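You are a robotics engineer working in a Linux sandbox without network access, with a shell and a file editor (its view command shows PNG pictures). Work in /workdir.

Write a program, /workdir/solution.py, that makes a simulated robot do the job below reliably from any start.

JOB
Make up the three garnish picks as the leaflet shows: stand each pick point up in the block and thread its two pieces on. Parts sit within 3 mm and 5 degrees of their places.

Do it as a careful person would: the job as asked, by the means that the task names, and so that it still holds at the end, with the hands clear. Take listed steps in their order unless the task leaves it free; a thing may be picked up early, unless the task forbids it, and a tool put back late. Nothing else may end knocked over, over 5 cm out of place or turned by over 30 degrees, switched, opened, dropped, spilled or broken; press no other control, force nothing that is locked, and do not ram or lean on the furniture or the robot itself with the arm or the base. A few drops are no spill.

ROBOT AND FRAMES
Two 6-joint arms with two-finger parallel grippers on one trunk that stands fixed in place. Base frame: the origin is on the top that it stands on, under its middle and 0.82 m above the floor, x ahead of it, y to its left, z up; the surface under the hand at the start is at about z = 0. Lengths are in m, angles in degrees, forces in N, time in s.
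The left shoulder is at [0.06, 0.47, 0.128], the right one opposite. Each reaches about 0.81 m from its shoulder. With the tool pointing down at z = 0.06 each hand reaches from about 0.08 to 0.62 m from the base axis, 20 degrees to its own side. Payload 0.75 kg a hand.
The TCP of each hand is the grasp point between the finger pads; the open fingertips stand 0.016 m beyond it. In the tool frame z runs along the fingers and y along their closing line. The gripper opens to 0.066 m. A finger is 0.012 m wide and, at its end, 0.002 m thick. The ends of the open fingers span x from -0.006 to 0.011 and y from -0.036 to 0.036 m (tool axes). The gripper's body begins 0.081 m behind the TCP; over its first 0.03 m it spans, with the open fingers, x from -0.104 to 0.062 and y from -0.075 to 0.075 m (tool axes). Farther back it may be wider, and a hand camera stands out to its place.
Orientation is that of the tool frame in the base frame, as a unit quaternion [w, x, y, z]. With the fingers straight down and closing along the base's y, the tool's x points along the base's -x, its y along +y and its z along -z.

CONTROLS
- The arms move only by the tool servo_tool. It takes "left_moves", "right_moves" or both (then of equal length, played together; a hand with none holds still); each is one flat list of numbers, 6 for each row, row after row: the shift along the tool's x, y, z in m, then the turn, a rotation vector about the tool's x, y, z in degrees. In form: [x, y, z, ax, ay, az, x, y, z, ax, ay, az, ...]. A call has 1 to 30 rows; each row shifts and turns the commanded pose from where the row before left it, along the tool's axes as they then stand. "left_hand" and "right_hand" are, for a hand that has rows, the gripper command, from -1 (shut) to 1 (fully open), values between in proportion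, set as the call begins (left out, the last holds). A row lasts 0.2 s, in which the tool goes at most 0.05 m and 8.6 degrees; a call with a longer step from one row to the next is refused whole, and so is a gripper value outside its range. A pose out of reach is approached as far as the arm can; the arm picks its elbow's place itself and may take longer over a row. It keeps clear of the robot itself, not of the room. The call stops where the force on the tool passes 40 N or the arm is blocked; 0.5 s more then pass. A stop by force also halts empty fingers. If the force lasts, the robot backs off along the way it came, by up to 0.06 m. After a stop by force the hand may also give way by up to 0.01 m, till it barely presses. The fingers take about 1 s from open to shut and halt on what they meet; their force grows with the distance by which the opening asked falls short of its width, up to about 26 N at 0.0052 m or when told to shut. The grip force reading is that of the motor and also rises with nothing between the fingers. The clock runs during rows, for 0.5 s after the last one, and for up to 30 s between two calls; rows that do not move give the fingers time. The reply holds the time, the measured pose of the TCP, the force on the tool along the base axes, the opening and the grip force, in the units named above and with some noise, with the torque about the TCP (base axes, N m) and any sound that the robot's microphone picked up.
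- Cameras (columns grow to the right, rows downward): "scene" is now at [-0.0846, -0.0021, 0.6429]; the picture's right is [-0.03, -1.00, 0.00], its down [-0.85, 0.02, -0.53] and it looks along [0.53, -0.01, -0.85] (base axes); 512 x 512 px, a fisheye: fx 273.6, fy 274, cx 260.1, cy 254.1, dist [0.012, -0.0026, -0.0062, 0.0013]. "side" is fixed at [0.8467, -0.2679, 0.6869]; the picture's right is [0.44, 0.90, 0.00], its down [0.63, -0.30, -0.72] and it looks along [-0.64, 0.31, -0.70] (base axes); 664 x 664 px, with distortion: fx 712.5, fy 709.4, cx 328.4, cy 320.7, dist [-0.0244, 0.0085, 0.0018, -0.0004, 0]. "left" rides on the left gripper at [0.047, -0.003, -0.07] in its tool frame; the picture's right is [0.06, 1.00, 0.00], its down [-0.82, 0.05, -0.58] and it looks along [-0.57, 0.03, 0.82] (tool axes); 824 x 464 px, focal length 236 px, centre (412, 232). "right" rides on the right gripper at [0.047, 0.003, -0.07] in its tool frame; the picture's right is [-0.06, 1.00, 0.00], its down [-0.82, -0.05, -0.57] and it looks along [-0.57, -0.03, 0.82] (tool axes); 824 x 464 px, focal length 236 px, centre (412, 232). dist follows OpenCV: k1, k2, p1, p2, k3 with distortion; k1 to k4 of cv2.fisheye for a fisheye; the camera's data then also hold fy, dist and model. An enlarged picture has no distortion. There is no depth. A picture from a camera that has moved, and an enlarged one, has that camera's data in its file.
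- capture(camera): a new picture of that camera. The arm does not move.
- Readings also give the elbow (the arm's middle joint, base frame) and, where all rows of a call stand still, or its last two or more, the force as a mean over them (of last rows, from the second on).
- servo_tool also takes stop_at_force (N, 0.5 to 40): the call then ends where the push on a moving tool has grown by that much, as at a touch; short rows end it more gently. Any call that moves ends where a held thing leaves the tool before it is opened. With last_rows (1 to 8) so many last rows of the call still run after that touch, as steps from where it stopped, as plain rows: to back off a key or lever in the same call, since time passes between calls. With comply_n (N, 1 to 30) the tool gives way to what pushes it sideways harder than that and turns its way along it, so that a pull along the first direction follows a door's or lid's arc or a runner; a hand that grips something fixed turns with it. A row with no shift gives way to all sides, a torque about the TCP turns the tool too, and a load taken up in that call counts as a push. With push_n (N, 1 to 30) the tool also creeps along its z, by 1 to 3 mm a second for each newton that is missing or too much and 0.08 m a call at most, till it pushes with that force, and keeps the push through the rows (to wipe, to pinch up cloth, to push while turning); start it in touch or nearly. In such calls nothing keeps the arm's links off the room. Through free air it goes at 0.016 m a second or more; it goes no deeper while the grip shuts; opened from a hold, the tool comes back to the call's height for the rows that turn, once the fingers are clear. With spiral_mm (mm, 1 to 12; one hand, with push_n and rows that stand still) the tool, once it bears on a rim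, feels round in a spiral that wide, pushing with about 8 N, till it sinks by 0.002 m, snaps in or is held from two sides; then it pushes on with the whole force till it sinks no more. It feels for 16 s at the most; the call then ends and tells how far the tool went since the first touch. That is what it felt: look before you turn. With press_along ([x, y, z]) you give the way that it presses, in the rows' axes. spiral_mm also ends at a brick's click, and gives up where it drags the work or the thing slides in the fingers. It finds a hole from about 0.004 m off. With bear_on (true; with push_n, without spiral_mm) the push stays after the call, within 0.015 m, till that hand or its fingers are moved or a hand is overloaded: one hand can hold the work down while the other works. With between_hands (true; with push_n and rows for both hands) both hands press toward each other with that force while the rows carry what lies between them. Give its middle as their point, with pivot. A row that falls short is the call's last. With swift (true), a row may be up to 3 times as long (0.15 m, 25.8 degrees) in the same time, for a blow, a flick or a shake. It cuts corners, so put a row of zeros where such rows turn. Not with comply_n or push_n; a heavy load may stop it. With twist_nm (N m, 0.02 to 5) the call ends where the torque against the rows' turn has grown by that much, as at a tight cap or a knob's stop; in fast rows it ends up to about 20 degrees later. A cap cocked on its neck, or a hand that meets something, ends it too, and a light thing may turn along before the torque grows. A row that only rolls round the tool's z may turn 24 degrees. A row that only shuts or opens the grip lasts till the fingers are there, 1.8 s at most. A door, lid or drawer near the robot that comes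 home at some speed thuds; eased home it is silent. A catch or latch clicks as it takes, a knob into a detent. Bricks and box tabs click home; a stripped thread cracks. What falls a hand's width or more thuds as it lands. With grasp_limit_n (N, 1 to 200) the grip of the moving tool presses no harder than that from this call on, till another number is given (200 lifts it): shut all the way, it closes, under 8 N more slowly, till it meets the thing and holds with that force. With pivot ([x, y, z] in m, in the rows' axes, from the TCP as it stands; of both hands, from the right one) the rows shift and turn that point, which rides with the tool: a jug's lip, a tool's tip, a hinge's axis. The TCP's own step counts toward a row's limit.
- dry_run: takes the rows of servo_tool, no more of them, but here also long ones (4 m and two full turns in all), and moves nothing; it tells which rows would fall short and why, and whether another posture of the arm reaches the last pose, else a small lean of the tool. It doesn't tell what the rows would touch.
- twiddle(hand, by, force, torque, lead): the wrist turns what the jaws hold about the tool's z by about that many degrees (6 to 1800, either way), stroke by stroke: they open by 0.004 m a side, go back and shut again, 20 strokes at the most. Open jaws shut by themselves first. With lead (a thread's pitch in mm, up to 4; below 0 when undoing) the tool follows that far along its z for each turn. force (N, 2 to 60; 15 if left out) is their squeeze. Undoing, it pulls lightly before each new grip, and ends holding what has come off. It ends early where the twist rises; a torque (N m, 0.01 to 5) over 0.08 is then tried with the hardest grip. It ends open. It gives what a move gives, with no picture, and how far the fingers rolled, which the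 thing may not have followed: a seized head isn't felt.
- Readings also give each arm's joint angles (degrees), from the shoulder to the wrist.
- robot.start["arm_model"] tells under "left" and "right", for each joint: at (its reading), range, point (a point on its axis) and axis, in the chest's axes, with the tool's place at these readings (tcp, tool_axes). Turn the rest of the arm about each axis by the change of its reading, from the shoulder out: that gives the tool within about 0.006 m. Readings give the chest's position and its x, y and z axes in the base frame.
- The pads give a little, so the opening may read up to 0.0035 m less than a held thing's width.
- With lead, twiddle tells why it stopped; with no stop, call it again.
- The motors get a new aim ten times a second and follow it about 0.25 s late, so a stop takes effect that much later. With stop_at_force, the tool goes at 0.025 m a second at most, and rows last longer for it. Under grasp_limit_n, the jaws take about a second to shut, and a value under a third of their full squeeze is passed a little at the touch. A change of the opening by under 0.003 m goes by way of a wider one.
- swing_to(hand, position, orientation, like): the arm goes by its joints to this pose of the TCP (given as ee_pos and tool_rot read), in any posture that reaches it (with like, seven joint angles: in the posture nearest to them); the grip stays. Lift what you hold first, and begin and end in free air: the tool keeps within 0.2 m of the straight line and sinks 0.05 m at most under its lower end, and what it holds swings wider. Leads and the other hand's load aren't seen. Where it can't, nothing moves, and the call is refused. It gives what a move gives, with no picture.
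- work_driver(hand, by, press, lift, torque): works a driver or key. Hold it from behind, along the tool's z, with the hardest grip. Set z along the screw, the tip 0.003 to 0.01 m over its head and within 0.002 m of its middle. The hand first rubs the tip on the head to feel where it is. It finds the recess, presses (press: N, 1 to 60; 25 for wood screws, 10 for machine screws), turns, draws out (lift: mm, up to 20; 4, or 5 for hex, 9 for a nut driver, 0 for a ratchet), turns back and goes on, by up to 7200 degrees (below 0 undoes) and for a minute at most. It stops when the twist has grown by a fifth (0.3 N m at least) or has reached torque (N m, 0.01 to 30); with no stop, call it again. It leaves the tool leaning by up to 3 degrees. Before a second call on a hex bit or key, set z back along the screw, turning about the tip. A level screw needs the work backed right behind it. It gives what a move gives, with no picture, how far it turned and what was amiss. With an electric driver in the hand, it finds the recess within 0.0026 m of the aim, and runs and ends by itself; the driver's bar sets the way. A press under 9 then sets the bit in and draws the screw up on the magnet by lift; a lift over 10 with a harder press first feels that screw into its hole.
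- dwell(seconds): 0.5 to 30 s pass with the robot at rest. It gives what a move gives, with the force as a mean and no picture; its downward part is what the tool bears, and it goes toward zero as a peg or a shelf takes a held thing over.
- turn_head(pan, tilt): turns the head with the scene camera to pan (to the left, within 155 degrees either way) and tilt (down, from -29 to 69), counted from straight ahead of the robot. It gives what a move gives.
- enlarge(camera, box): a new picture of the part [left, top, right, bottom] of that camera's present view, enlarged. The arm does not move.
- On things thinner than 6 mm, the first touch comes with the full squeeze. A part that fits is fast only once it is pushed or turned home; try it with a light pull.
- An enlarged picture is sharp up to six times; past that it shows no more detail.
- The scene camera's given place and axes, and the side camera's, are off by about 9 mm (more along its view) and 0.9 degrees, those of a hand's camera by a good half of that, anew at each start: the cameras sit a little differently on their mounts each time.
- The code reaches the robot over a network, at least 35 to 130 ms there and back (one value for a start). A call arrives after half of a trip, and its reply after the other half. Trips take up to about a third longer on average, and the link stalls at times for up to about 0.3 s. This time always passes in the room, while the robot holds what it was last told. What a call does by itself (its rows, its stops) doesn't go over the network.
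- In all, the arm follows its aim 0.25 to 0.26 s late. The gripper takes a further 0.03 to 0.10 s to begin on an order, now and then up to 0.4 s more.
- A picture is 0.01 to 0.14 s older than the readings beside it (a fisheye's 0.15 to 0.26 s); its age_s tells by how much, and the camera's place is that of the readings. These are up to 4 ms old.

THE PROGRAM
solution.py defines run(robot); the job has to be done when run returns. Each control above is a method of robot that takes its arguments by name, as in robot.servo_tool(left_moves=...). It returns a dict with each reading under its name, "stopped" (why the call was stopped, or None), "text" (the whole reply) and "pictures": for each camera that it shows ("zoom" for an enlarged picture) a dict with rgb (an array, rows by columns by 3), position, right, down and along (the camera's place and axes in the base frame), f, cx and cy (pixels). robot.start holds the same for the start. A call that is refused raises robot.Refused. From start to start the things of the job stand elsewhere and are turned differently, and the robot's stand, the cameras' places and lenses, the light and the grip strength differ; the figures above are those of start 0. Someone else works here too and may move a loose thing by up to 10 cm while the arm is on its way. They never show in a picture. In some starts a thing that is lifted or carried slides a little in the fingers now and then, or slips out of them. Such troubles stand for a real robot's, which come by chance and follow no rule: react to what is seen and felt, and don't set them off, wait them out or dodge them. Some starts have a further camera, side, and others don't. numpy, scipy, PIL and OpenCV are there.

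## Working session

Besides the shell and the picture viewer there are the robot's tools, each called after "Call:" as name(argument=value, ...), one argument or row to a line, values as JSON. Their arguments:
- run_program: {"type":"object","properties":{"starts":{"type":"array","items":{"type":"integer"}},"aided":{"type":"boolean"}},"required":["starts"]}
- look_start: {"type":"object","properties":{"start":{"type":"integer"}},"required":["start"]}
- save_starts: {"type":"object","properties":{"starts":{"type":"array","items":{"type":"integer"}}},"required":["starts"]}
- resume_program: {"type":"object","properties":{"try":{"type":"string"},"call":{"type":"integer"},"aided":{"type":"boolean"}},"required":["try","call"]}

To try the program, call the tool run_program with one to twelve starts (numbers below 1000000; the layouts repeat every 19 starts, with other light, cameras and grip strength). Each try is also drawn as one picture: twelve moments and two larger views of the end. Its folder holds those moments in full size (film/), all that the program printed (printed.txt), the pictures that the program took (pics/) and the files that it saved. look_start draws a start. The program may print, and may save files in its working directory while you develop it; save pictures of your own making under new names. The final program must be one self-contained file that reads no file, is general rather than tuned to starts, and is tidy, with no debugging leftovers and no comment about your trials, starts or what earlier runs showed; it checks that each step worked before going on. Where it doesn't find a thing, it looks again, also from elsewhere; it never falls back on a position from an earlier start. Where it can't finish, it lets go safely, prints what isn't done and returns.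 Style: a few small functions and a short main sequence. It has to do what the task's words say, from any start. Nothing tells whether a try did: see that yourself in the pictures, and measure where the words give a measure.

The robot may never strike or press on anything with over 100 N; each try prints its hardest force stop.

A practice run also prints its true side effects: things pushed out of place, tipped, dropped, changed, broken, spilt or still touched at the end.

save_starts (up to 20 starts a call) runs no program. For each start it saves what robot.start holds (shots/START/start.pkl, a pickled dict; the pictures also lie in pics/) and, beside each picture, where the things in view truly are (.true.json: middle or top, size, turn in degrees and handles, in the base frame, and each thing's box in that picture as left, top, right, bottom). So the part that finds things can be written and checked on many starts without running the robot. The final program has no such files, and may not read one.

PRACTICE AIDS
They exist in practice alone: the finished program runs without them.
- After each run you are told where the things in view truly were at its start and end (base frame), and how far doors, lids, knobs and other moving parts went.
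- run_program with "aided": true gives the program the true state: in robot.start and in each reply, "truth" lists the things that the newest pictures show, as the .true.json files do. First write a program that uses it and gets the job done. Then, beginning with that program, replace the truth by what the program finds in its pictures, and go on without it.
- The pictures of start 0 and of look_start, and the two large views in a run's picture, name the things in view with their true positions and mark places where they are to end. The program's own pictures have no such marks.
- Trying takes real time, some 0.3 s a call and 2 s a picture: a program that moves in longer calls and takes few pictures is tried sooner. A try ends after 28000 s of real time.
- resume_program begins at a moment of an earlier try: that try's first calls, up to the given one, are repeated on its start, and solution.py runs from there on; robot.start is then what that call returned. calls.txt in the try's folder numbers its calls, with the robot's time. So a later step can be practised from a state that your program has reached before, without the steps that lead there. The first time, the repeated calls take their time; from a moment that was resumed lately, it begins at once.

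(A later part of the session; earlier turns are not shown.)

View /workdir/v/m.png

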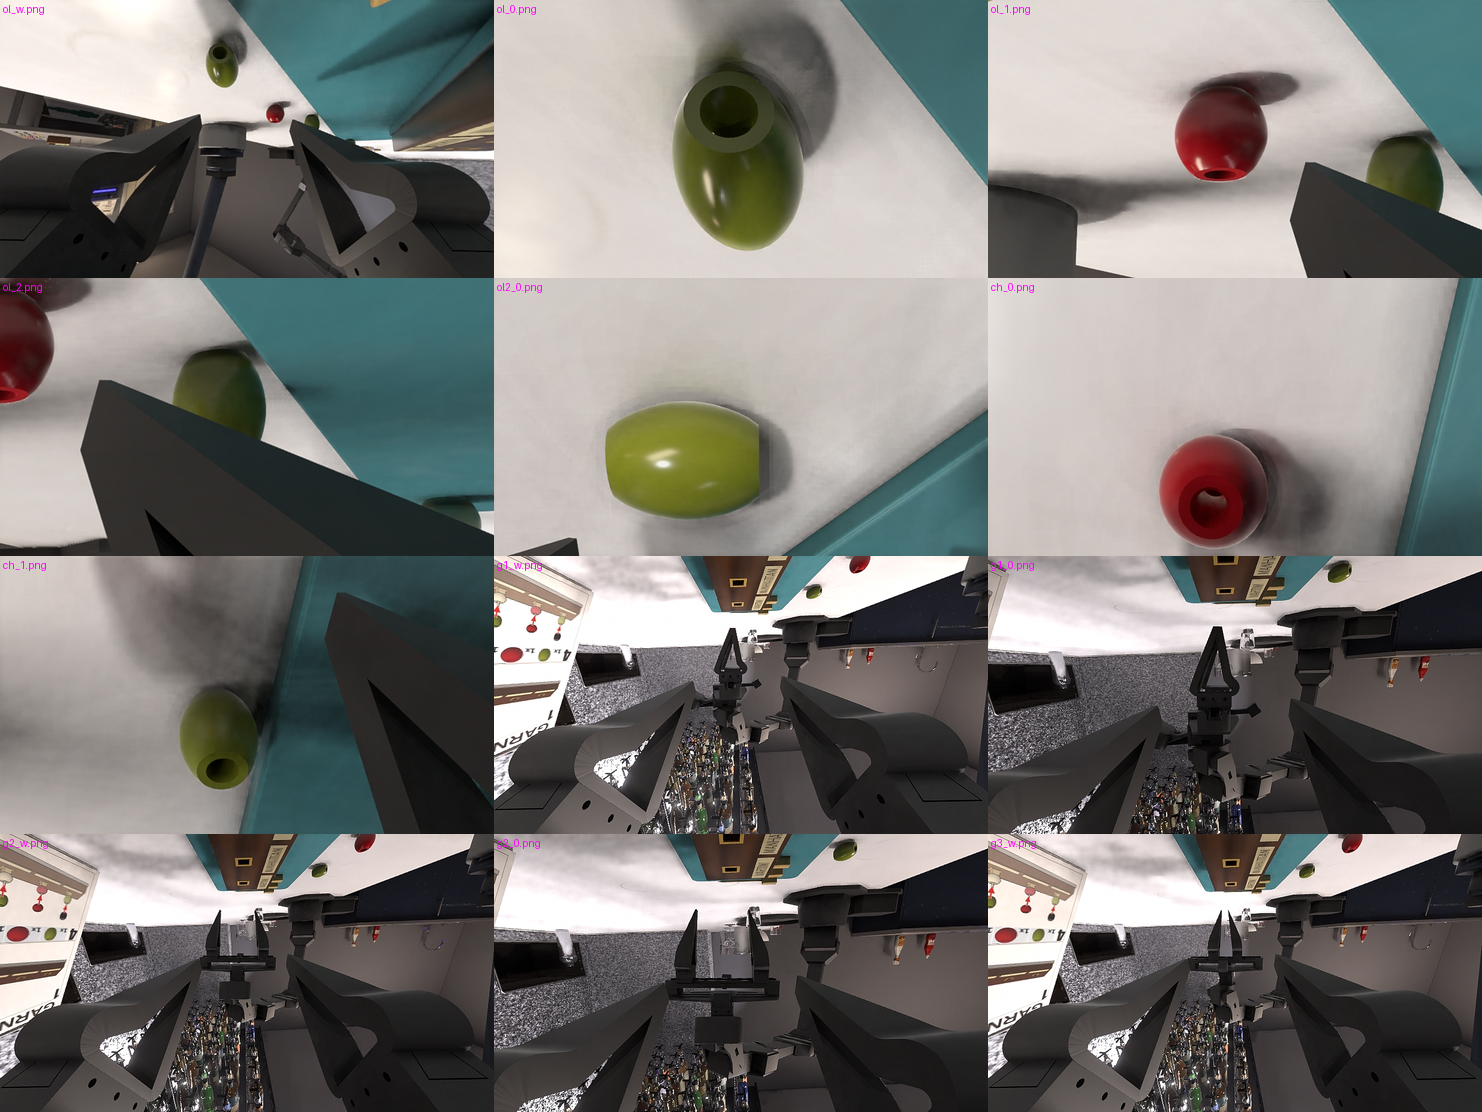

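View /workdir/v/m2.png

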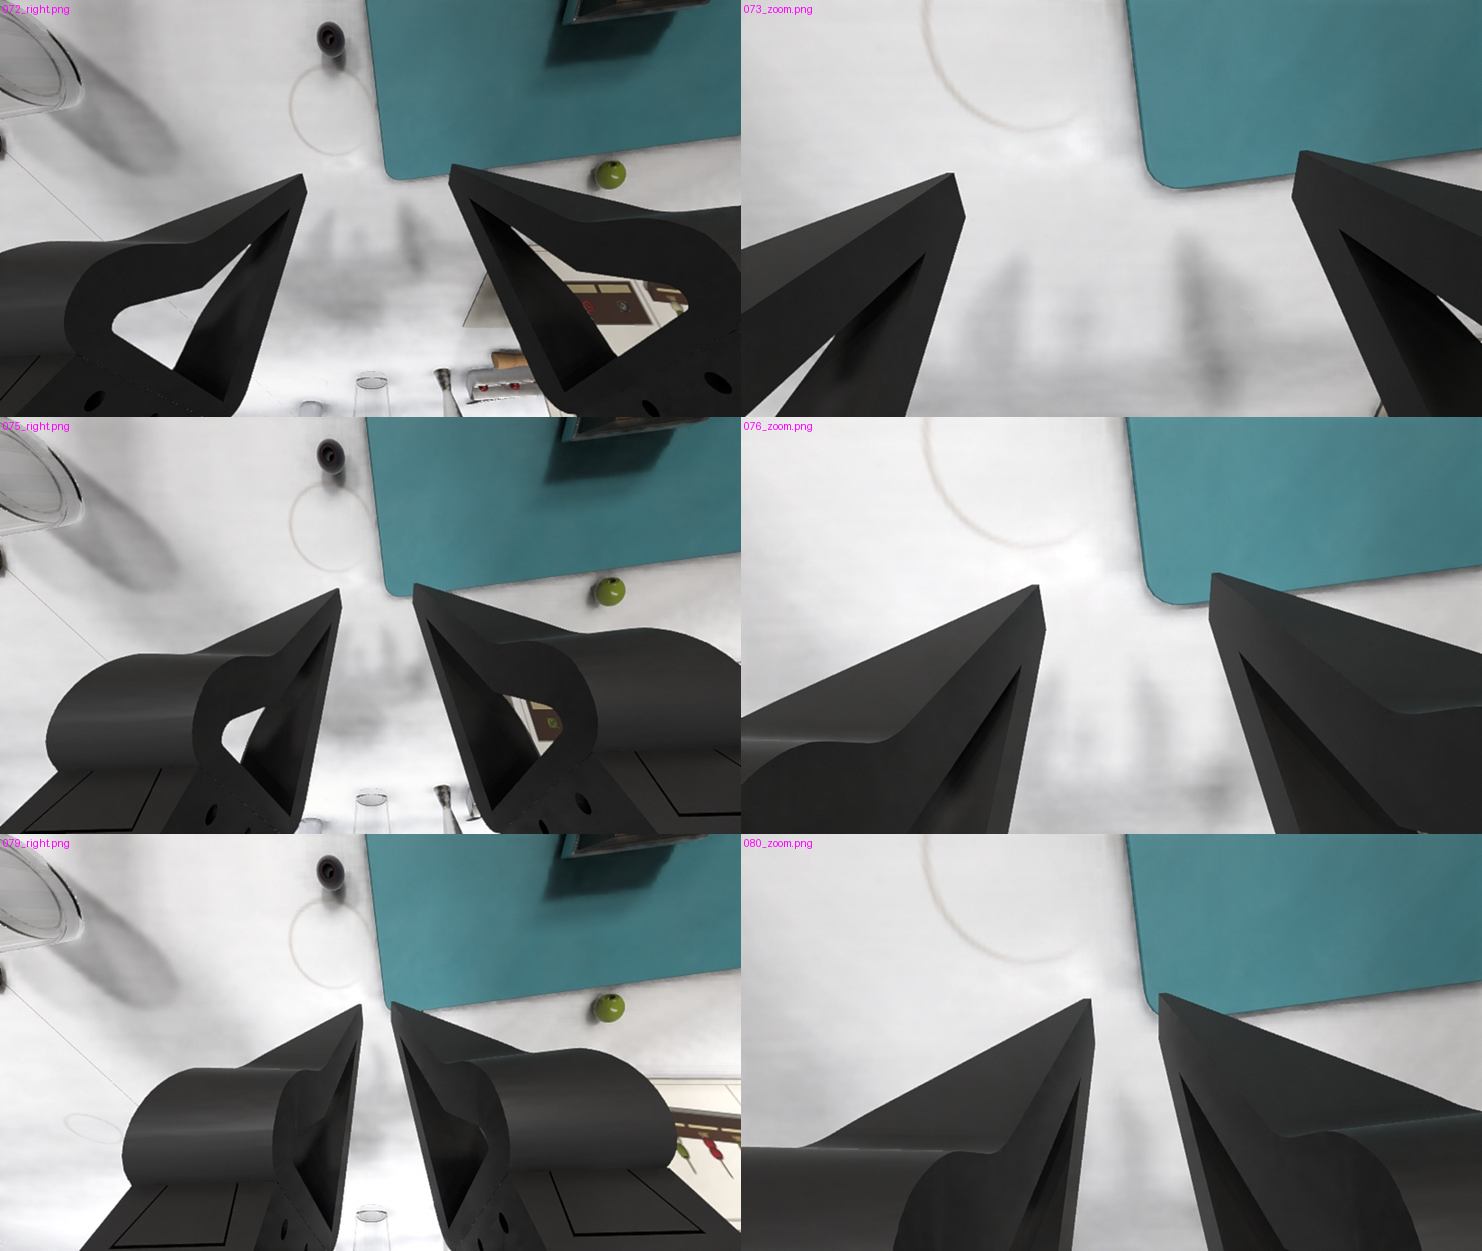

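```bash
cd /workdir; df -h . | tail -1; mkdir -p src; cat > src/a_geo.py <<'E'
import cv2
import numpy as np
from scipy.optimize import least_squares
from scipy.spatial.transform import Rotation

MM, DEG = 0.001, np.pi / 180
X, Y, Z = np.eye(3)


# ---- Geometry: poses are 4 x 4 matrices, and every helper also takes stacks of them ----

def norm(v):
    return np.sqrt(dot(v, v))


def dot(a, b):
    return np.einsum('...i,...i->...', a, b)


def unit(v):
    return v / (norm(v)[..., None] + 1e-12)


def shift(vector):
    vector = np.asarray(vector, float)
    pose = np.tile(np.eye(4), vector.shape[:-1] + (1, 1))
    pose[..., :3, 3] = vector
    return pose


def turn(axis, angle=1.0):
    vector = np.asarray(angle, float)[..., None] * axis
    pose = shift(0 * vector)
    pose[..., :3, :3] = Rotation.from_rotvec(vector.reshape(-1, 3)).as_matrix().reshape(vector.shape + (3,))
    return pose


def to_pose(step):
    return shift(step[..., :3]) @ turn(step[..., 3:])


def to_step(pose):
    angles = Rotation.from_matrix(pose[..., :3, :3].reshape(-1, 3, 3)).as_rotvec()
    return np.concatenate([place(pose), angles.reshape(place(pose).shape)], -1)


def place(pose):
    return pose[..., :3, 3]


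def axis(pose):
    return pose[..., :3, 2]


def apply(pose, points):
    return points @ np.swapaxes(pose[..., :3, :3], -1, -2) + pose[..., None, :3, 3]


def swing(a, b):
    """The shortest turn that takes direction a to direction b."""
    return turn(unit(np.cross(a, b)), angle(a, b))


def angle(a, b):
    return np.arctan2(norm(np.cross(a, b)), dot(a, b))


inv = np.linalg.inv
E
cat > dv.py <<'E'
# dev helpers
import pickle, json, glob, sys, time, numpy as np, cv2
from PIL import Image
np.set_printoptions(precision=2, suppress=True, linewidth=220)
def loadpic(path):
    path = path[:-4] if path.endswith('.png') else path
    d = json.load(open(path + '.json')); d['rgb'] = np.array(Image.open(path + '.png').convert('RGB')); return d
def sheet(ims, out, cols, size=None, labels=None):
    if size: ims = [cv2.resize(i, size, interpolation=cv2.INTER_AREA) for i in ims]
    h = max(i.shape[0] for i in ims); w = max(i.shape[1] for i in ims)
    W = np.zeros((h * ((len(ims) + cols - 1) // cols), w * cols, 3), np.uint8)
    for k, i in enumerate(ims):
        i = np.ascontiguousarray(i if i.ndim == 3 else np.dstack([i] * 3)).astype(np.uint8)
        if labels: cv2.putText(i, str(labels[k]), (2, 11), 0, .4, (255, 0, 255), 1)
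        W[k // cols * h:, k % cols * w:][:i.shape[0], :i.shape[1]] = i
    Image.fromarray(W).save(out)
E
python - <<'E'
import sys; sys.path.insert(0,'/workdir')
from dv import *
print(json.load(open('runs/003_start4/pics/073_zoom.json')))
for s in (3,6,17,21):
    V=pickle.load(open(f'runs/006_start{s}/views.pkl','rb'))
    if s==3: print(list(V.keys())); print({k:v for k,v in V['tile0'].items() if k!='rgb'}); print({k:v for k,v in V['scene'].items() if k!='rgb'})
    print([(i,t['name'],t['tilt']) for i,t in enumerate(V['truth'])])
E
sed -n 1,60p runs/006_start3/solution.py
```

```text
/dev/vda        252G  2.0G   80G   3% /
{'position': [0.2912, -0.3837, 0.1993], 'right': [0.0578, 0.9982, -0.0126], 'down': [0.8346, -0.0414, 0.5494], 'along': [0.5479, -0.0422, -0.8355], 'f': 548.2, 'cx': 412.0, 'cy': 283.0, 'age_s': 0.038}
['left_park', 'right_park', 'scene', 'truth', 'tile0', 'tile1', 'tile2', 'tile3', 'tile4', 'tile5', 'sz2', 'hw2_0', 'hz2_0', 'hand2', 'hw2_1', 'hz2_1', 'sz3', 'hw3_0', 'hz3_0', 'hand3', 'hw3_1', 'hz3_1', 'sz5', 'hw5_0', 'hz5_0', 'hand5', 'hw5_1', 'hz5_1', 'sz6', 'hw6_0', 'hz6_0', 'hand6', 'hw6_1', 'hz6_1', 'sz8', 'hw8_0', 'hz8_0', 'hand8', 'hw8_1', 'hz8_1', 'sz9', 'hw9_0', 'hz9_0', 'hand9', 'hw9_1', 'hz9_1', 'side1', 'fine', 'side2', 'g', 'gpose']
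{'position': array([-0.09, -0.01,  0.64]), 'right': array([-0.17, -0.98,  0.  ]), 'down': array([-0.85,  0.15, -0.5 ]), 'along': array([ 0.49, -0.09, -0.87]), 'f': 742.2, 'cx': -142.8, 'cy': 231.3, 'age_s': 0.226}
{'position': array([-0.09, -0.01,  0.64]), 'right': array([-0.17, -0.98,  0.  ]), 'down': array([-0.85,  0.15, -0.5 ]), 'along': array([ 0.49, -0.09, -0.87]), 'f': 273.6, 'cx': 260.1, 'cy': 254.1, 'fy': 274.0, 'dist': array([ 0.01, -0.  , -0.01,  0.  ]), 'model': 'fisheye', 'age_s': 0.222}
import sys; sys.path.insert(0,'/workdir')
from kin import *
import pickle,time
from PIL import Image
np.set_printoptions(precision=2,suppress=True,linewidth=200)
def fish(p,X):
    c=apply(inv(cam_pose(p)),X); r=np.hypot(c[...,0],c[...,1]); t=np.arctan2(r,c[...,2]); return c[...,:2]*(t/r)[...,None]*p['f']+[p['cx'],p['cy']]
def run(robot):
    A={h:Raw(robot,h) for h in MIRROR}
    park=rad([0,-30,100,0,120,0])
    out={}
    def keep(n,p): out[n]=p
    for h in A:
        A[h].go(park); keep(h+'_park',robot.capture(camera=h)['pictures'][h])
    robot.turn_head(pan=-10,tilt=60)
    r=robot.capture(camera='scene'); r=robot.capture(camera='scene'); s=r['pictures']['scene']; keep('scene',s); out['truth']=r['truth']
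    i=0
    for x in (.19,.4):
        for y in (-.42,-.12,.18):
            keep('tile%d'%i,zoom(robot,'scene',fish(s,np.array([x,y,0])),3.6,(512,512))); i+=1
    for i,t in enumerate(r['truth']):
        if t['name'].split()[-1] in('olive','cherry','onion'):
            c=np.array(t['centre'])
            keep('sz%d'%i,zoom(robot,'scene',fish(s,c),6,(512,512)))
            h='left' if c[1]>0 else 'right'; d=c-shoulder(h); az=np.degrees(np.arctan2(d[1],d[0])); rr=np.hypot(*d[:2])
            for k,(z,tilt) in enumerate([(.1,10),(.075,30)]):
                if rr<.3: tilt-=25
                if A[h].go(tool(c+[0,0,z],az,tilt)) is None: continue
                p=robot.capture(camera=h)['pictures'][h]; keep('hw%d_%d'%(i,k),p)
                keep('hz%d_%d'%(i,k),zoom(robot,h,proj(p,c),4,p['rgb'].shape)); out['hand%d'%i]=h
            A[h].go(park)
    # fine positioning
    h='left'; a=A[h]; T0=tool([.3,.1,.16],0,50); r=a.go(T0)
    keep('side1',zoom(robot,'side',proj(robot.start['pictures']['side'],np.array([.25,.1,.2])),2.5,(664,664)))
    band=rad([.2,.5,.35,.1,.1,.3]); q=ik(h,read_pose(r,h)); mid=a.q-q-band*np.sign(a.q-a.log[-1][0]); lead=np.array([mid-band,mid+band]); cmd=a.q
    rng=np.random.default_rng(0); log=[]
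    for k in range(6):
        T=T0.copy(); T[:3,3]+=rng.normal(size=3)*.003; goal=ik(h,T); e=[]
        for it in range(6):
            dq=goal-q; sg=np.where(np.abs(dq)>rad([.015,.02,.02,.07,.05,.15]),np.sign(dq),0)
            c=goal+np.where(sg>0,lead[1],np.where(sg<0,lead[0],lead.mean(0)))
            d=inv(fk(h,cmd))@fk(h,c); cmd=c
            r=robot.servo_tool(left_moves=list(np.r_[d[:3,3],np.degrees(rotvec(d[:3,:3])),np.zeros(12)]))
            P=read_pose(r,h); q1=ik(h,P); log.append((c,q,q1,sg,r['left_joint angles'],r['left_wrist_force'],r['left_ft_torque'],r['clock']))
            q=q1; lead[1]=np.where(sg>0,c-q,lead[1]); lead[0]=np.where(sg<0,c-q,lead[0])
            e.append(np.linalg.norm(P[:3,3]-T[:3,3])*1e3)
        print(np.array(e),np.degrees(lead[1]-lead[0])/2)
    out['fine']=log
    a.go(tool([.33,.05,.12],60,0))
    keep('side2',zoom(robot,'side',proj(robot.start['pictures']['side'],np.array([.33,.05,.2])),2.5,(664,664)))
    a.go(tool([.33,.15,.06+.05],0,0)); A['right'].go(tool([.33,-.2,.3],90,50)); A['right'].go(tool([.33,-.15,.25],90,75))
    keep('g',robot.enlarge(camera='right',box=[270,90,554,250])['pictures']['zoom']); out['gpose']=read_pose(A['right'].log[-1][2],'left')
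    pickle.dump(out,open('views.pkl','wb'))Traceback (most recent call last):
  File "<stdin>", line 7, in <module>
KeyError: 'tilt'
```

```bash
cd /workdir; cat > t1.py <<'E'
from dv import *
exec(open('src/a_geo.py').read())
def campose(p):
    T=shift(p['position']); T[:3,:3]=Rotation.from_matrix(np.array([p['right'],p['down'],p['along']]).T).as_matrix(); return T
def cast(p):
    a=p['rgb'][::3,::3].reshape(-1,3).astype(float); a=a[a.max(1)<248]; a=a[a.min(1)>np.percentile(a.min(1),75)]
    return np.median(a/a[:,1:2],0)
ims=[];lab=[]
for s in (3,6,17,21):
    V=pickle.load(open(f'runs/006_start{s}/views.pkl','rb'))
    cs={'scene':cast(V['scene'])}; print(s,cs,[cast(V['tile%d'%i])[[0,2]] for i in range(6)])
    for h in('left','right'): cs[h]=cast(V[h+'_park']); print(h,cs[h],[cast(V[k])[[0,2]] for k in V if k[:2]=='hw' and V['hand'+k[2:].split('_')[0]]==h])
    g=np.stack(np.meshgrid(np.arange(.8,0,-.002),np.arange(.5,-.7,-.002),indexing='ij'),-1); g=np.dstack([g,0*g[...,0]+.015]); M=np.zeros(g.shape,np.uint8)
    for i in range(6):
        p=V['tile%d'%i]; c=apply(inv(campose(p)),g); uv=(c[...,:2]/c[...,2:]*p['f']+[p['cx'],p['cy']]).astype(np.float32)
        m=cv2.remap(p['rgb'],uv,None,cv2.INTER_LINEAR); M=np.where(M.any(2,keepdims=True),M,m)
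    ims.append(M)
sheet(ims,'v/m.png',2)
E
python t1.py
```

```text
3 {'scene': array([0.96, 1.  , 1.  ])} [array([0.96, 1.  ]), array([0.99, 0.99]), array([0.96, 1.  ]), array([0.96, 1.01]), array([0.97, 1.  ]), array([0.96, 1.  ])]
left [1.02 1.   0.96] []
right [0.98 1.   1.  ] [array([1.  , 0.99]), array([0.99, 0.99]), array([1.  , 0.99]), array([0.99, 0.99]), array([0.99, 0.99]), array([0.99, 0.98]), array([1.  , 0.99]), array([1.  , 0.99]), array([1.  , 0.99]), array([1.  , 0.99]), array([0.99, 0.99]), array([1.  , 0.99])]
6 {'scene': array([1.03, 1.  , 0.97])} [array([1.03, 0.96]), array([1.05, 0.95]), array([1.04, 0.96]), array([1.02, 0.97]), array([1.03, 0.96]), array([1.03, 0.96])]
left [1.03 1.   0.94] [array([1.03, 0.93]), array([1.04, 0.93])]
right [1.01 1.   0.97] [array([1.03, 0.94]), array([1.03, 0.94]), array([1.03, 0.94]), array([1.03, 0.94]), array([1.03, 0.94]), array([1.03, 0.94]), array([1.02, 0.96]), array([1.02, 0.96]), array([1.03, 0.94]), array([1.03, 0.94])]
17 {'scene': array([1.04, 1.  , 0.97])} [array([1.03, 0.97]), array([1.05, 0.95]), array([1.05, 0.95]), array([1.03, 0.97]), array([1.04, 0.96]), array([1.03, 0.97])]
left [0.97 1.   1.01] [array([0.97, 1.  ]), array([0.98, 0.99]), array([0.96, 1.  ]), array([0.97, 1.  ])]
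right [1.04 1.   0.97] [array([1.06, 0.95]), array([1.04, 0.97]), array([1.05, 0.96]), array([1.06, 0.96]), array([1.04, 0.97]), array([1.04, 0.97]), array([1.05, 0.97]), array([1.05, 0.97])]
21 {'scene': array([1.04, 1.  , 0.98])} [array([1.03, 0.99]), array([1.06, 0.97]), array([1.05, 0.98]), array([1.04, 0.99]), array([1.04, 0.98]), array([1.04, 0.98])]
left [1.03 1.   1.  ] [array([1.04, 0.98]), array([1.04, 0.98]), array([1.04, 0.98]), array([1.04, 0.98])]
right [1.04 1.   0.97] [array([1.05, 0.96]), array([1.06, 0.95]), array([1.04, 0.97]), array([1.05, 0.96]), array([1.06, 0.95]), array([1.06, 0.95]), array([1.04, 0.97]), array([1.03, 0.97])]
```

View /workdir/v/m.png

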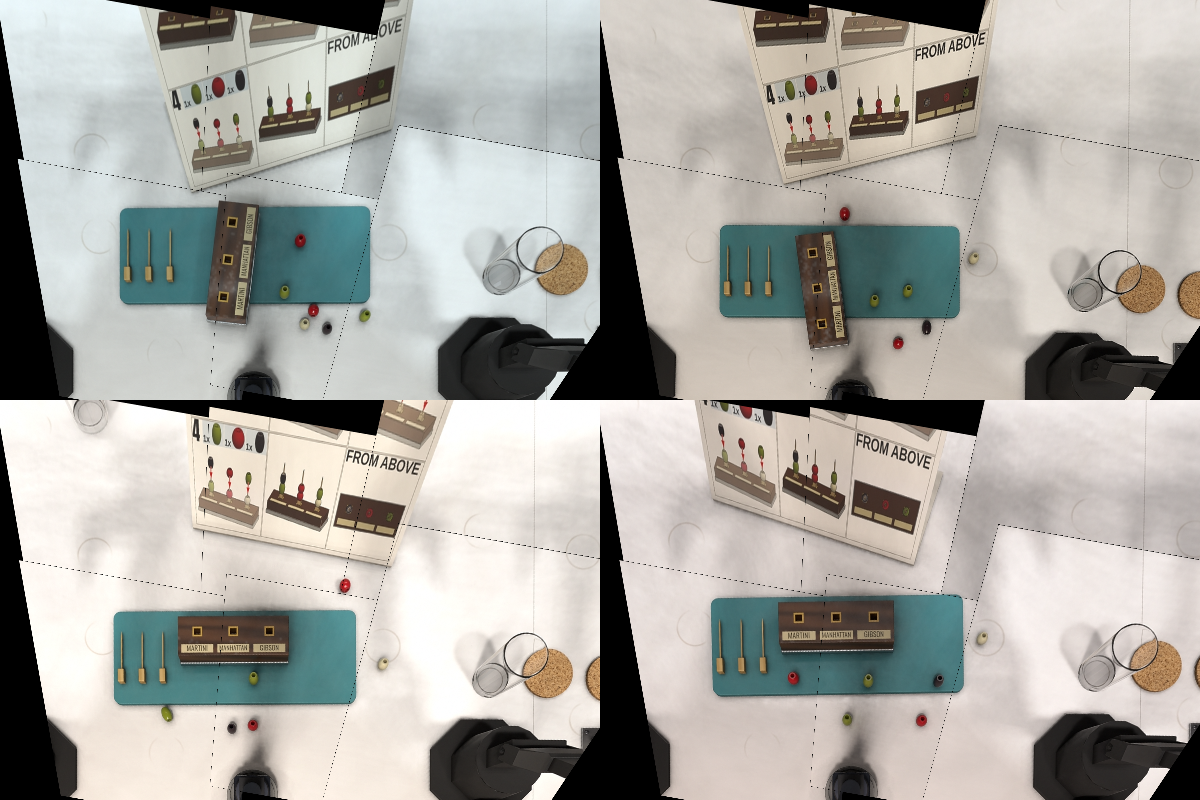

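```bash
cd /workdir; cat > src/c_shape.py <<'E'


# ---- Shapes: what the things look like, as edges in their own frame and a colour ----

def crease(start, end, face, other_face, count, rounding=0.0):
    """Rows of point, tangent, the two faces that meet there and the rounding of the edge."""
    start, end = np.array(start, float), np.array(end, float)
    return [np.r_[start + t * (end - start), (end - start) / count, face, other_face, r]
            for t, r in zip((np.arange(count) + 1) / (count + 1), np.broadcast_to(rounding, count))]


def polygon(corners, count, face=Z):
    return [row for a, b in zip(corners, np.roll(corners, -1, 0)) for row in crease(a, b, face, face, count)]


def rectangle(middle, half_x, half_y):
    return np.array(middle) + np.array([[1, 1, 0], [-1, 1, 0], [-1, -1, 0], [1, -1, 0]]) * [half_x, half_y, 0]


def circle(count):
    return turn(Z, np.arange(count) * 2 * np.pi / count)[:, :3, 0]


def rim(radius, height, face, count, slope=None):
    """A round edge on a flat face: of a hole, or, given the slope of the wall, of a solid."""
    way = 2 * np.pi * radius / count * (-1 if slope is None else 1)
    return [np.r_[radius * out + height * face, way * np.cross(face, out), face,
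                  face if slope is None else out + slope * face, 0] for out in circle(count)]


class Shape:
    """Edges come in mm. Colour is a range of log green, log red/green and log blue/green."""

    def __init__(self, name, creases, colour, contrast=0.15):
        rows = np.array(creases)
        self.name, self.colour, self.contrast = name, np.array(colour, np.float32).T, contrast
        self.points, self.tangents, self.rounding = rows[:, :3] * MM, rows[:, 3:6] * MM, rows[:, 12] * MM
        self.faces = rows[:, 6:9], rows[:, 9:12]

    def likeness(self, colours):
        outside = (colours - np.clip(colours, *self.colour)) / COLOUR_SLACK
        return np.exp(-dot(outside, outside))

    def outline(self, eyes):
        """For each eye: edge points, their outward normals, seen lengths, and which lie inside the silhouette."""
        sight = unit(eyes[:, None] - self.points)
        front, other = (dot(sight, face) > 0 for face in self.faces)
        across = np.cross(self.tangents, sight) * np.where(front, 1, -1)[..., None]
        seen = (front != other) | (front & (self.rounding == 0))
        return self.points + self.rounding[:, None] * unit(across), unit(across), norm(across) * seen, front & other


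class Piece(Shape):
    """A barrel with two flat ends and a hole along z."""

    def __init__(self, name, radius, half, end, hole, colour, contrast):
        tall = half / np.sqrt(1 - (end / radius) ** 2)
        slope = half / end * (radius / tall) ** 2
        ends = [row for up in (Z, -Z) for row in rim(end, half, up, 20, slope) + rim(hole, half, up, 16)]
        super().__init__(name, ends, colour, contrast)
        self.radius, self.half, self.radii = radius * MM, half * MM, np.array([radius, radius, tall]) * MM

    def outline(self, eyes):
        far = norm(eyes / self.radii)[:, None, None]
        ball = apply(swing(Z, eyes / self.radii), circle(40) * np.sqrt(np.abs(1 - far ** -2)) + Z / far)
        points = ball * self.radii
        lengths = norm(points - np.roll(points, 1, 1)) * (np.abs(points[..., 2]) < self.half)
        wall = points, unit(ball / self.radii), lengths, lengths < 0
        return [np.concatenate(pair, 1) for pair in zip(super().outline(eyes), wall)]


COLOUR_SLACK = np.float32([0.3, 0.08, 0.08])
E
cat > src/e_fit.py <<'E'


# ---- Vision ----

class View:
    """A picture in log colours, freed of its colour cast, with the pose of its camera."""

    def __init__(self, picture, pose, cast):
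        logs = np.log(cv2.GaussianBlur((picture['rgb'] / cast).astype(np.float32), (0, 0), 0.8) + 10)
        green = logs[..., 1]
        self.colours = np.dstack([green, logs[..., 0] - green, logs[..., 2] - green, np.ones_like(green)])
        self.pose, self.focal, self.centre = pose, picture['f'], np.array([picture['cx'], picture['cy']]) - 0.5

    def project(self, points, pose=np.eye(4)):
        local = apply(inv(self.pose) @ pose, points)
        return local[..., :2] / np.maximum(local[..., 2:], MM) * self.focal + self.centre

    def sample(self, pixels):
        """The colours at these pixels, and whether each is in sight."""
        grid = pixels.reshape(len(pixels), -1, 2).astype(np.float32)
        values = cv2.remap(self.colours, grid, None, cv2.INTER_LINEAR).reshape(pixels.shape[:-1] + (4,))
        return values[..., :3], values[..., 3] > 0.99

    def hide(self, corners, pose):
        """Rules out what lies behind a convex body."""
        mask = np.ones(self.colours.shape[:2], np.uint8)
        cv2.fillConvexPoly(mask, cv2.convexHull(self.project(corners, pose).round().astype(np.int32)), 0)
        self.colours[..., 3] *= mask


def find_edges(shape, poses, view, reach):
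    """Searches across the outline. Gives how each point moves with the pose, its offset to the
    likeliest edge, that edge's strength, the length it stands for, and the search step."""
    points, normals, lengths, inner = shape.outline(place(inv(poses) @ view.pose))
    pixels = view.project(points, poses)
    way = (view.project(points + 0.1 * MM * normals, poses) - pixels) / (0.1 * MM)
    step = np.maximum(reach / 5, 0.8 / (norm(way) + 1))
    colours, seen = view.sample(pixels[:, :, None] + (way * step[..., None])[:, :, None] * np.arange(-7, 8)[:, None])
    jump = norm(colours[:, :, 2:] - colours[:, :, :-2])
    before, here, after = jump[..., :-2], jump[..., 1:-1], jump[..., 2:]
    like = shape.likeness(colours)
    gate = like[..., :-4] * (1 - 0.5 * like[..., 4:]) * (seen[..., :-4] & seen[..., 4:])
    strength = gate * here ** 2 / (here ** 2 + shape.contrast ** 2) * ((here >= before) & (here >= after))
    where = np.arange(-5, 6) + np.clip((after - before) / (4 * here - 2 * (before + after) + 1e-6), -0.5, 0.5)
    best = np.argmax(strength / (1 + (where / 5) ** 2), -1)[..., None]
    where, strength = (np.take_along_axis(v, best, -1)[..., 0] for v in (where, strength))
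    return np.concatenate([normals, np.cross(points, normals)], -1), where * step, strength, lengths * seen[..., 5:10].all(-1), step


def fit(shape, views, guesses, reach, spread):
    """Pulls each guessed pose onto the edges in the views, from up to `reach` away; `spread` is how far
    a guess may be off in its six freedoms. Gives the best pose and the share of its outline that was found."""
    poses, stiffness = guesses, 1 / np.asarray(spread) ** 2
    for stage, span in enumerate(np.r_[reach, reach * 0.7 ** np.arange(9), 0, 0]):
        found = zip(*(find_edges(shape, poses, view, span) for view in views))
        slopes, offsets, strength, lengths, steps = (np.concatenate(part, 1) for part in found)
        moved, misses = to_step(inv(guesses) @ poses), offsets
        for width in (6, 2.5, 1.2):
            weights = strength * lengths / (lengths.max() + 1e-9) / (1 + (misses / steps / width) ** 2) ** 2 / steps ** 2
            weighted = np.swapaxes(slopes * weights[..., None], 1, 2)
            change = np.linalg.solve(weighted @ slopes + np.diag(stiffness),
                                     weighted @ offsets[..., None] - (stiffness * moved)[..., None])
            misses = offsets - (slopes @ change)[..., 0]
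        poses = poses @ to_pose(change[..., 0])
        support = (lengths * strength / (1 + (misses / steps) ** 4)).sum(1)
        score = support - 0.2 * lengths.sum(1)
        keep = np.argsort(-score)[:max(8, len(poses) // (2 if stage > 2 else 1))]
        poses, guesses, share = poses[keep], guesses[keep], (support / (lengths.sum(1) + 5 * MM))[keep]
    return poses[0], share[0]


def scatter(pose, spread, count):
    steps = np.random.default_rng(0).normal(size=(count, 6)) * spread
    steps[0] = 0
    return pose @ to_pose(steps)


def doubt(mm, degrees):
    return np.r_[np.ones(3) * mm * MM, np.ones(3) * degrees * DEG]


def camera_pose(picture):
    pose = shift(picture['position'])
    pose[:3, :3] = Rotation.from_matrix(np.array([picture[k] for k in ('right', 'down', 'along')]).T).as_matrix()
    return pose


def colour_cast(picture):
    """The camera's tint, taken from the white counter."""
    pixels = picture['rgb'][::3, ::3].reshape(-1, 3).astype(float)
    pixels = pixels[pixels.max(1) < 248]
    pixels = pixels[pixels.min(1) >= np.percentile(pixels.min(1), 80)]
    return np.median(pixels / pixels[:, 1:2], 0)


def all_axes(count=120):
    """Turns that spread z evenly over the upper half of the sphere."""
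    index = np.arange(count)
    return turn(Z, index * 137.5 * DEG) @ turn(Y, np.arccos(1 - index / (count - 1)))
E
cat >> dv.py <<'E'
def draw(rgb, view, shape, pose, crop=None, col=(255, 0, 255)):
    im = np.ascontiguousarray(rgb).copy()
    p, n, l, _ = shape.outline((np.linalg.inv(pose) @ view.pose)[None, :3, 3])[:4]
    uv = view.project(p[0], pose)[l[0] > 0]; k = 1; o = np.zeros(2)
    if crop:
        c = (uv.max(0) + uv.min(0)) / 2; r = (uv.max(0) - uv.min(0)).max() * .72 + 3; k = crop / (2 * r); o = c - r
        im = cv2.warpAffine(im, np.array([[k, 0, -k * o[0]], [0, k, -k * o[1]]]), (crop, crop), flags=cv2.INTER_CUBIC)
    for u in np.clip((uv - o) * k, -1e4, 1e4): cv2.circle(im, (int(u[0] * 16), int(u[1] * 16)), 12, col, -1, cv2.LINE_AA, 4)
    return im
E
cat > t2.py <<'E'
from dv import *
for f in ('a_geo','c_shape','e_fit'): exec(open(f'src/{f}.py').read())
P={'green olive':Piece('g',10,13,6.3,4,[(2,6),(-.25,.08),(-3,-.3)],.15),'black olive':Piece('b',10,12,6.3,4,[(2,4.3),(-.1,.25),(-.05,.25)],.15),
 'pitted cherry':Piece('c',11,10,6.5,4,[(2,6),(.45,3),(-.2,.4)],.15),'pearl onion':Piece('o',10.5,10,6.5,4,[(4,6),(-.08,.1),(-.45,-.13)],.08)}
ims=[];lab=[];R=[]
for s in (3,6,17,21):
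    V=pickle.load(open(f'runs/006_start{s}/views.pkl','rb'))
    cs={'scene':colour_cast(V['scene'])}
    for h in('left','right'): cs[h]=colour_cast(V[h+'_park'])
    for i,t in enumerate(V['truth']):
        if t['name'] not in P: continue
        sh=P[t['name']]
        for k in ('sz%d'%i,'hz%d_0'%i,'hz%d_1'%i):
            if k not in V: continue
            v=View(V[k],camera_pose(V[k]),cs['scene' if k[0]=='s' else V['hand%d'%i]]); t0=time.time()
            T,q=fit(sh,[v],scatter(shift(t['centre']),doubt(9,30),150),.008,doubt(10,20))
            T,q=fit(sh,[v],shift(place(T))@all_axes(),.003,doubt(10,15))
            ims.append(draw(V[k]['rgb'],v,sh,T,160)); lab.append('%d %s %.2f t%d/%d'%(s,k,q,angle(axis(T),Z)/DEG,t['tilt'])); R.append((s,k,t,T,q))
print(time.time()-t0); pickle.dump(R,open('v/R.pkl','wb'))
sheet(ims,'v/m.png',9,labels=lab)
E
python t2.py
```

```text
0.23518753051757812
```

View /workdir/v/m.png

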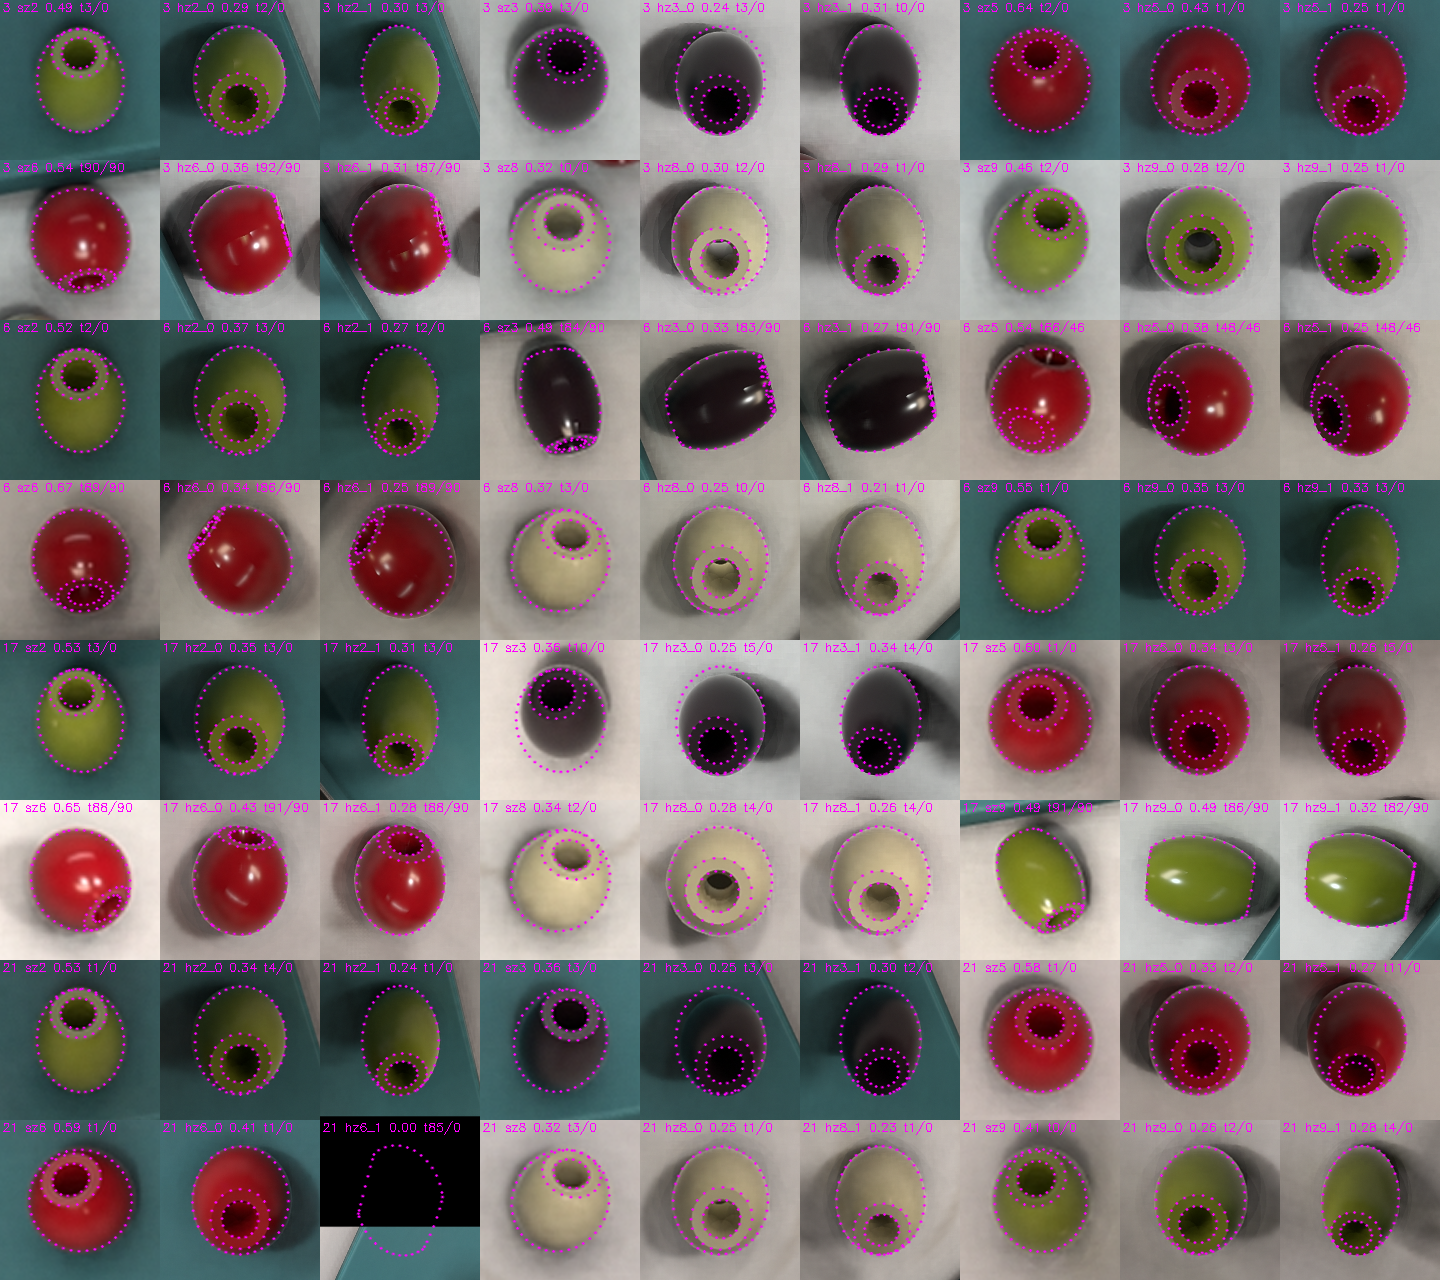

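```bash
cd /workdir; python - <<'E'
s=open('src/e_fit.py').read()
a=s.index("    colours, seen = view.sample(pixels[:, :, None]"); b=s.index("    strength = gate")
s=s[:a]+'''    line = pixels[:, :, None] + (way * step[..., None])[:, :, None] * np.arange(-7, 8)[:, None]
    colours, seen = view.sample(line)
    jump = norm(colours[:, :, 2:] - colours[:, :, :-2])
    before, here, after = jump[..., :-2], jump[..., 1:-1], jump[..., 2:]
    inset = (way * np.maximum(2 * step, shape.inset).clip(0, shape.depth)[..., None])[:, :, None]
    inside, outside = (shape.likeness(view.sample(line[:, :, 2:-2] + side * inset)[0]) for side in (-1, 1))
    gate = np.where(inner[..., None], 0.8 * inside, inside * (1 - 0.5 * outside)) * (seen[..., :-4] & seen[..., 4:])
'''+s[b:]
open('src/e_fit.py','w').write(s)
s=open('src/c_shape.py').read()
s=s.replace('''    def __init__(self, name, creases, colour, contrast=0.15):
''','''    inset, depth = 0, 1.5 * MM

    def __init__(self, name, creases, colour, contrast=0.15):
''').replace('''    def __init__(self, name, radius, half''','''    inset, depth = 1.2 * MM, 2 * MM

    def __init__(self, name, radius, half''').replace("norm(across) * seen, front & other","norm(across) * seen, front & other & (self.inset > 0)")
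open('src/c_shape.py','w').write(s)
E
python t2.py
cat > t3.py <<'E'
from dv import *
for f in ('a_geo','c_shape','e_fit'): exec(open(f'src/{f}.py').read())
R=pickle.load(open('v/R.pkl','rb'))
VV={s:pickle.load(open(f'runs/006_start{s}/views.pkl','rb')) for s in (3,6,17,21)}
ANY=[(2,6),(-3,3),(-3,3)]
for name,(r,h) in {'green olive':(10,13),'black olive':(10,12),'pitted cherry':(11,10),'pearl onion':(10.5,10)}.items():
    D=[];C=[];C2=[]
    for s,k,t,T,q in R:
        if t['name']!=name or q<.1: continue
        V=VV[s]; v=View(V[k],camera_pose(V[k]),colour_cast(V['scene' if k[0]=='s' else V['hand'+k[2]]+'_park']))
        if k[0]=='h': D.append([v,T])
        p,n,l,i=Piece('',r,h,6.3,4,ANY,.1).outline(place(inv(T)@v.pose)[None]); ok=(l[0]>0)
        C.append(v.sample(v.project(p-1.2*MM*n,T))[0][0][ok]); C2.append(v.sample(v.project(p-4*MM*n,T))[0][0][ok&~i[0]])
    print(name,'edge',np.percentile(np.concatenate(C),[3,15,50,85,97],axis=0).T,'\ncore',np.percentile(np.concatenate(C2),[3,15,50,85,97],axis=0).T)
    x=np.array([h,6.3,4.])
    for it in range(6):
        A=[];b=[]
        sh=Piece('',r,*x,ANY,.1); alt=[Piece('',r,*(x+.01*e),ANY,.1) for e in np.eye(3)]
        for d in D:
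            v,T=d; T,q=fit(sh,[v],T[None],.0005,doubt(10,15)); d[1]=T
            J,o,st,l,step=[a[0] for a in find_edges(sh,T[None],v,.0007)]; eye=place(inv(T)@v.pose)[None]; p,n=sh.outline(eye)[:2]
            G=np.array([dot(a.outline(eye)[0]-p,n)[0]/.01 for a in alt]).T; w=np.sqrt(st*l*1e3/(1+(o/2e-4)**2)**2)
            J=J*w[:,None]; Pj=np.eye(len(J))-J@np.linalg.pinv(J,1e-6); A.append(Pj@(G*w[:,None])); b.append(Pj@(o*w))
        A=np.vstack(A); b=np.concatenate(b); x=x+np.linalg.lstsq(A,b)[0]
    print('   dims',r,x,b.std()*1e3)
E
python t3.py
```

```text
0.3739745616912842
green olive edge [[ 3.92  4.35  4.61  4.85  4.94]
 [-0.3  -0.12 -0.06 -0.04 -0.02]
 [-1.1  -1.04 -0.65 -0.42 -0.28]] 
core [[ 3.67  4.11  4.59  4.8   4.95]
 [-0.2  -0.11 -0.06 -0.04 -0.03]
 [-1.33 -1.22 -0.84 -0.63 -0.48]]
   dims 10 [12.85  6.11  3.89] 0.034842475776702256
black olive edge [[ 3.21  3.37  3.91  4.43  4.56]
 [-0.4   0.02  0.09  0.22  0.25]
 [-0.04 -0.02  0.03  0.08  0.1 ]] 
core [[ 2.44  2.95  3.67  4.1   4.26]
 [-0.11  0.03  0.12  0.28  0.33]
 [-0.04 -0.    0.03  0.09  0.12]]
   dims 10 [12.28  6.4   4.09] 0.03639875666105809
pitted cherry edge [[ 2.9   3.32  3.82  4.12  4.47]
 [ 0.4   0.59  0.89  1.4   1.64]
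 [-0.07 -0.02  0.03  0.11  0.18]] 
core [[ 2.36  2.97  3.49  3.8   4.03]
 [ 0.65  0.93  1.32  1.74  1.99]
 [-0.02  0.02  0.09  0.22  0.31]]
   dims 11 [9.96 6.3  3.99] 0.04325979198396496
pearl onion edge [[ 4.61  4.75  5.04  5.18  5.24]
 [ 0.03  0.03  0.04  0.06  0.07]
 [-0.24 -0.22 -0.19 -0.16 -0.13]] 
core [[ 4.33  4.7   5.04  5.19  5.3 ]
 [ 0.03  0.04  0.05  0.07  0.09]
 [-0.3  -0.25 -0.21 -0.19 -0.18]]
   dims 10.5 [9.73 6.31 4.  ] 0.034649512210087934
```

```bash
cd /workdir; cat > t4.py <<'E'
from dv import *
for f in ('a_geo','c_shape','e_fit'): exec(open(f'src/{f}.py').read())
# nominal mount from readings
M={}
for h in ('left','right'):
    res=pickle.load(open('v/cal_004_start0.pkl','rb'))+pickle.load(open('v/cal_004_start7.pkl','rb'))
    st=np.array([to_step(inv(r[7])@r[4]) for r in res if r[0]==h]); M[h]=to_pose(st.mean(0)); print(h,(st.mean(0)*1e3),st.std(0)*1e3)
pickle.dump(M,open('v/M.pkl','wb'))
pics={w:[loadpic(f'runs/003_start4/pics/0{i}_right'),loadpic(f'runs/003_start4/pics/0{i+1}_zoom')] for i,w in ((72,65.8),(75,33),(79,13))}
# hand-marked corners in the montage (scale .9): name -> per opening (left finger, right finger), z = zoom
mk={'A':('z',[(954,173),(1300,152)],[(1039,585),(1211,574)],[(1091,999),(1159,994)]),
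    'B':('z',[(965,216),(1292,197)],[(1046,628),(1209,619)],[(1095,1043),(1159,1038)]),
    'Ao':('z',[(947,173),(1307,151)],[(1032,585),(1218,573)],[(1084,999),(1166,993)]),
    'Do':('w',[(128,240),(655,211)],[(193,654),(583,633)],[(234,1067),(538,1051)]),
    'D':('w',[(193,243),(579,222)],[(272,656),(495,643)],[(323,1070),(444,1063)]),
    'C':('w',[(244,390),(541,390)],[(304,815),(476,815)],[(341,1238),(437,1238)]),
    'H':('z',[(924,254),(1339,229)],[(1021,665),(1239,652)],[(1080,1078),(1179,1072)]),
    'Bump':('w',None,[(46,738),(790,720)],[(122,1155),(678,1135)])}
for n,(kind,*obs) in mk.items():
    def res(x):
        o=[]
        for row,(w,ob) in enumerate(zip(pics,obs)):
            if ob is None: continue
            p=pics[w][kind=='z']
            for sg,uv in zip((-1,1),ob):
                if uv[0]==790: continue
                c=apply(inv(M['right']),np.array([[x[0],x[3]+sg*(w/2+x[1]),x[2]]])*MM)[0]
                o+=list(c[:2]/c[2]*p['f']+[p['cx'],p['cy']]-(np.array(uv)-[741*(kind=='z'),417*row])/.9)
        return o
    s=least_squares(res,[0,0,0,0.]); print(n,s.x,np.abs(s.fun).max())
E
python t4.py; python geo3.py | grep -A1 base
```

```text
left [  46.94   -3.41  -70.05 -490.64 -461.5  1460.79] [0.38 0.28 0.21 1.23 1.61 1.08]
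right [  47.1     2.39  -70.19 -468.58 -498.96 1574.31] [0.35 0.23 0.28 1.29 1.39 1.04]
A [ 7.49 -0.09 16.39  2.4 ] 1.137257633668014
B [-2.02 -0.1  16.3   2.39] 1.1647294669513144
Ao [ 7.57  1.24 16.45  2.38] 1.2617853189401558
Do [ 14.54  29.78 -31.12   2.91] 2.8016791225940665
D [ 18.68   5.68 -38.16   2.78] 2.274902584690892
C [-25.87   6.11 -52.96   2.73] 11.003428782920594
H [ 1.45  1.75 -1.55  2.46] 2.751813290906341
Bump [ 22.54  26.47 -56.49   2.86] 1.803956254328341
004_start0 left 21 +base rms [0.18 0.12 0.17 0.05 0.1  0.03]
       [ 0.58 -1.8  -8.91 -0.11 -0.07 -0.04] [-1.01  0.74 -0.37  1.25  1.95 -0.28] [-0.   -0.03  0.08 -0.12 -0.18 -0.  ] [ 0.    0.08 -0.04 -0.02  0.03 -0.  ] [ 0.01 -0.    0.01  0.02 -0.    0.01] [ 2.78  2.51  0.99 -0.29 -0.6  -0.69]
--
004_start0 right 21 +base rms [0.17 0.13 0.17 0.05 0.07 0.03]
       [  2.82  -5.66 -11.84  -0.01  -0.02  -0.17] [ 0.37 -0.57  0.   -1.85  1.43 -0.29] [-0.    0.02 -0.01  0.32  0.19  0.01] [ 0.   -0.06  0.   -0.01  0.03  0.06] [-0.    0.02  0.01 -0.01  0.02  0.  ] [ 0.44  1.08  0.44 -0.16  0.67  0.23]
--
004_start7 left 21 +base rms [0.21 0.25 0.13 0.08 0.27 0.05]
       [ 0.36 -1.29 -4.36  0.36  0.11 -0.01] [-0.13  0.83 -0.69 -0.49  0.51  0.53] [-0.   -0.05  0.19  0.05 -0.31 -0.01] [ 0.    0.09 -0.08  0.01  0.03 -0.04] [ 0.02 -0.01 -0.01  0.01 -0.02  0.03] [ 0.99  0.68  0.65 -0.15 -0.53 -0.28]
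--
004_start7 right 21 +base rms [0.18 0.21 0.17 0.09 0.16 0.05]
       [ 0.04  0.4   4.55  0.09 -0.05  0.12] [ 0.95  0.45  0.37 -3.37 -0.34  1.11] [-0.    0.05 -0.11  0.29  0.35 -0.03] [-0.    0.05  0.04 -0.03 -0.02 -0.29] [-0.    0.01  0.   -0.02  0.   -0.  ] [-0.71  4.49  1.57  0.4  -0.59  0.06]
```

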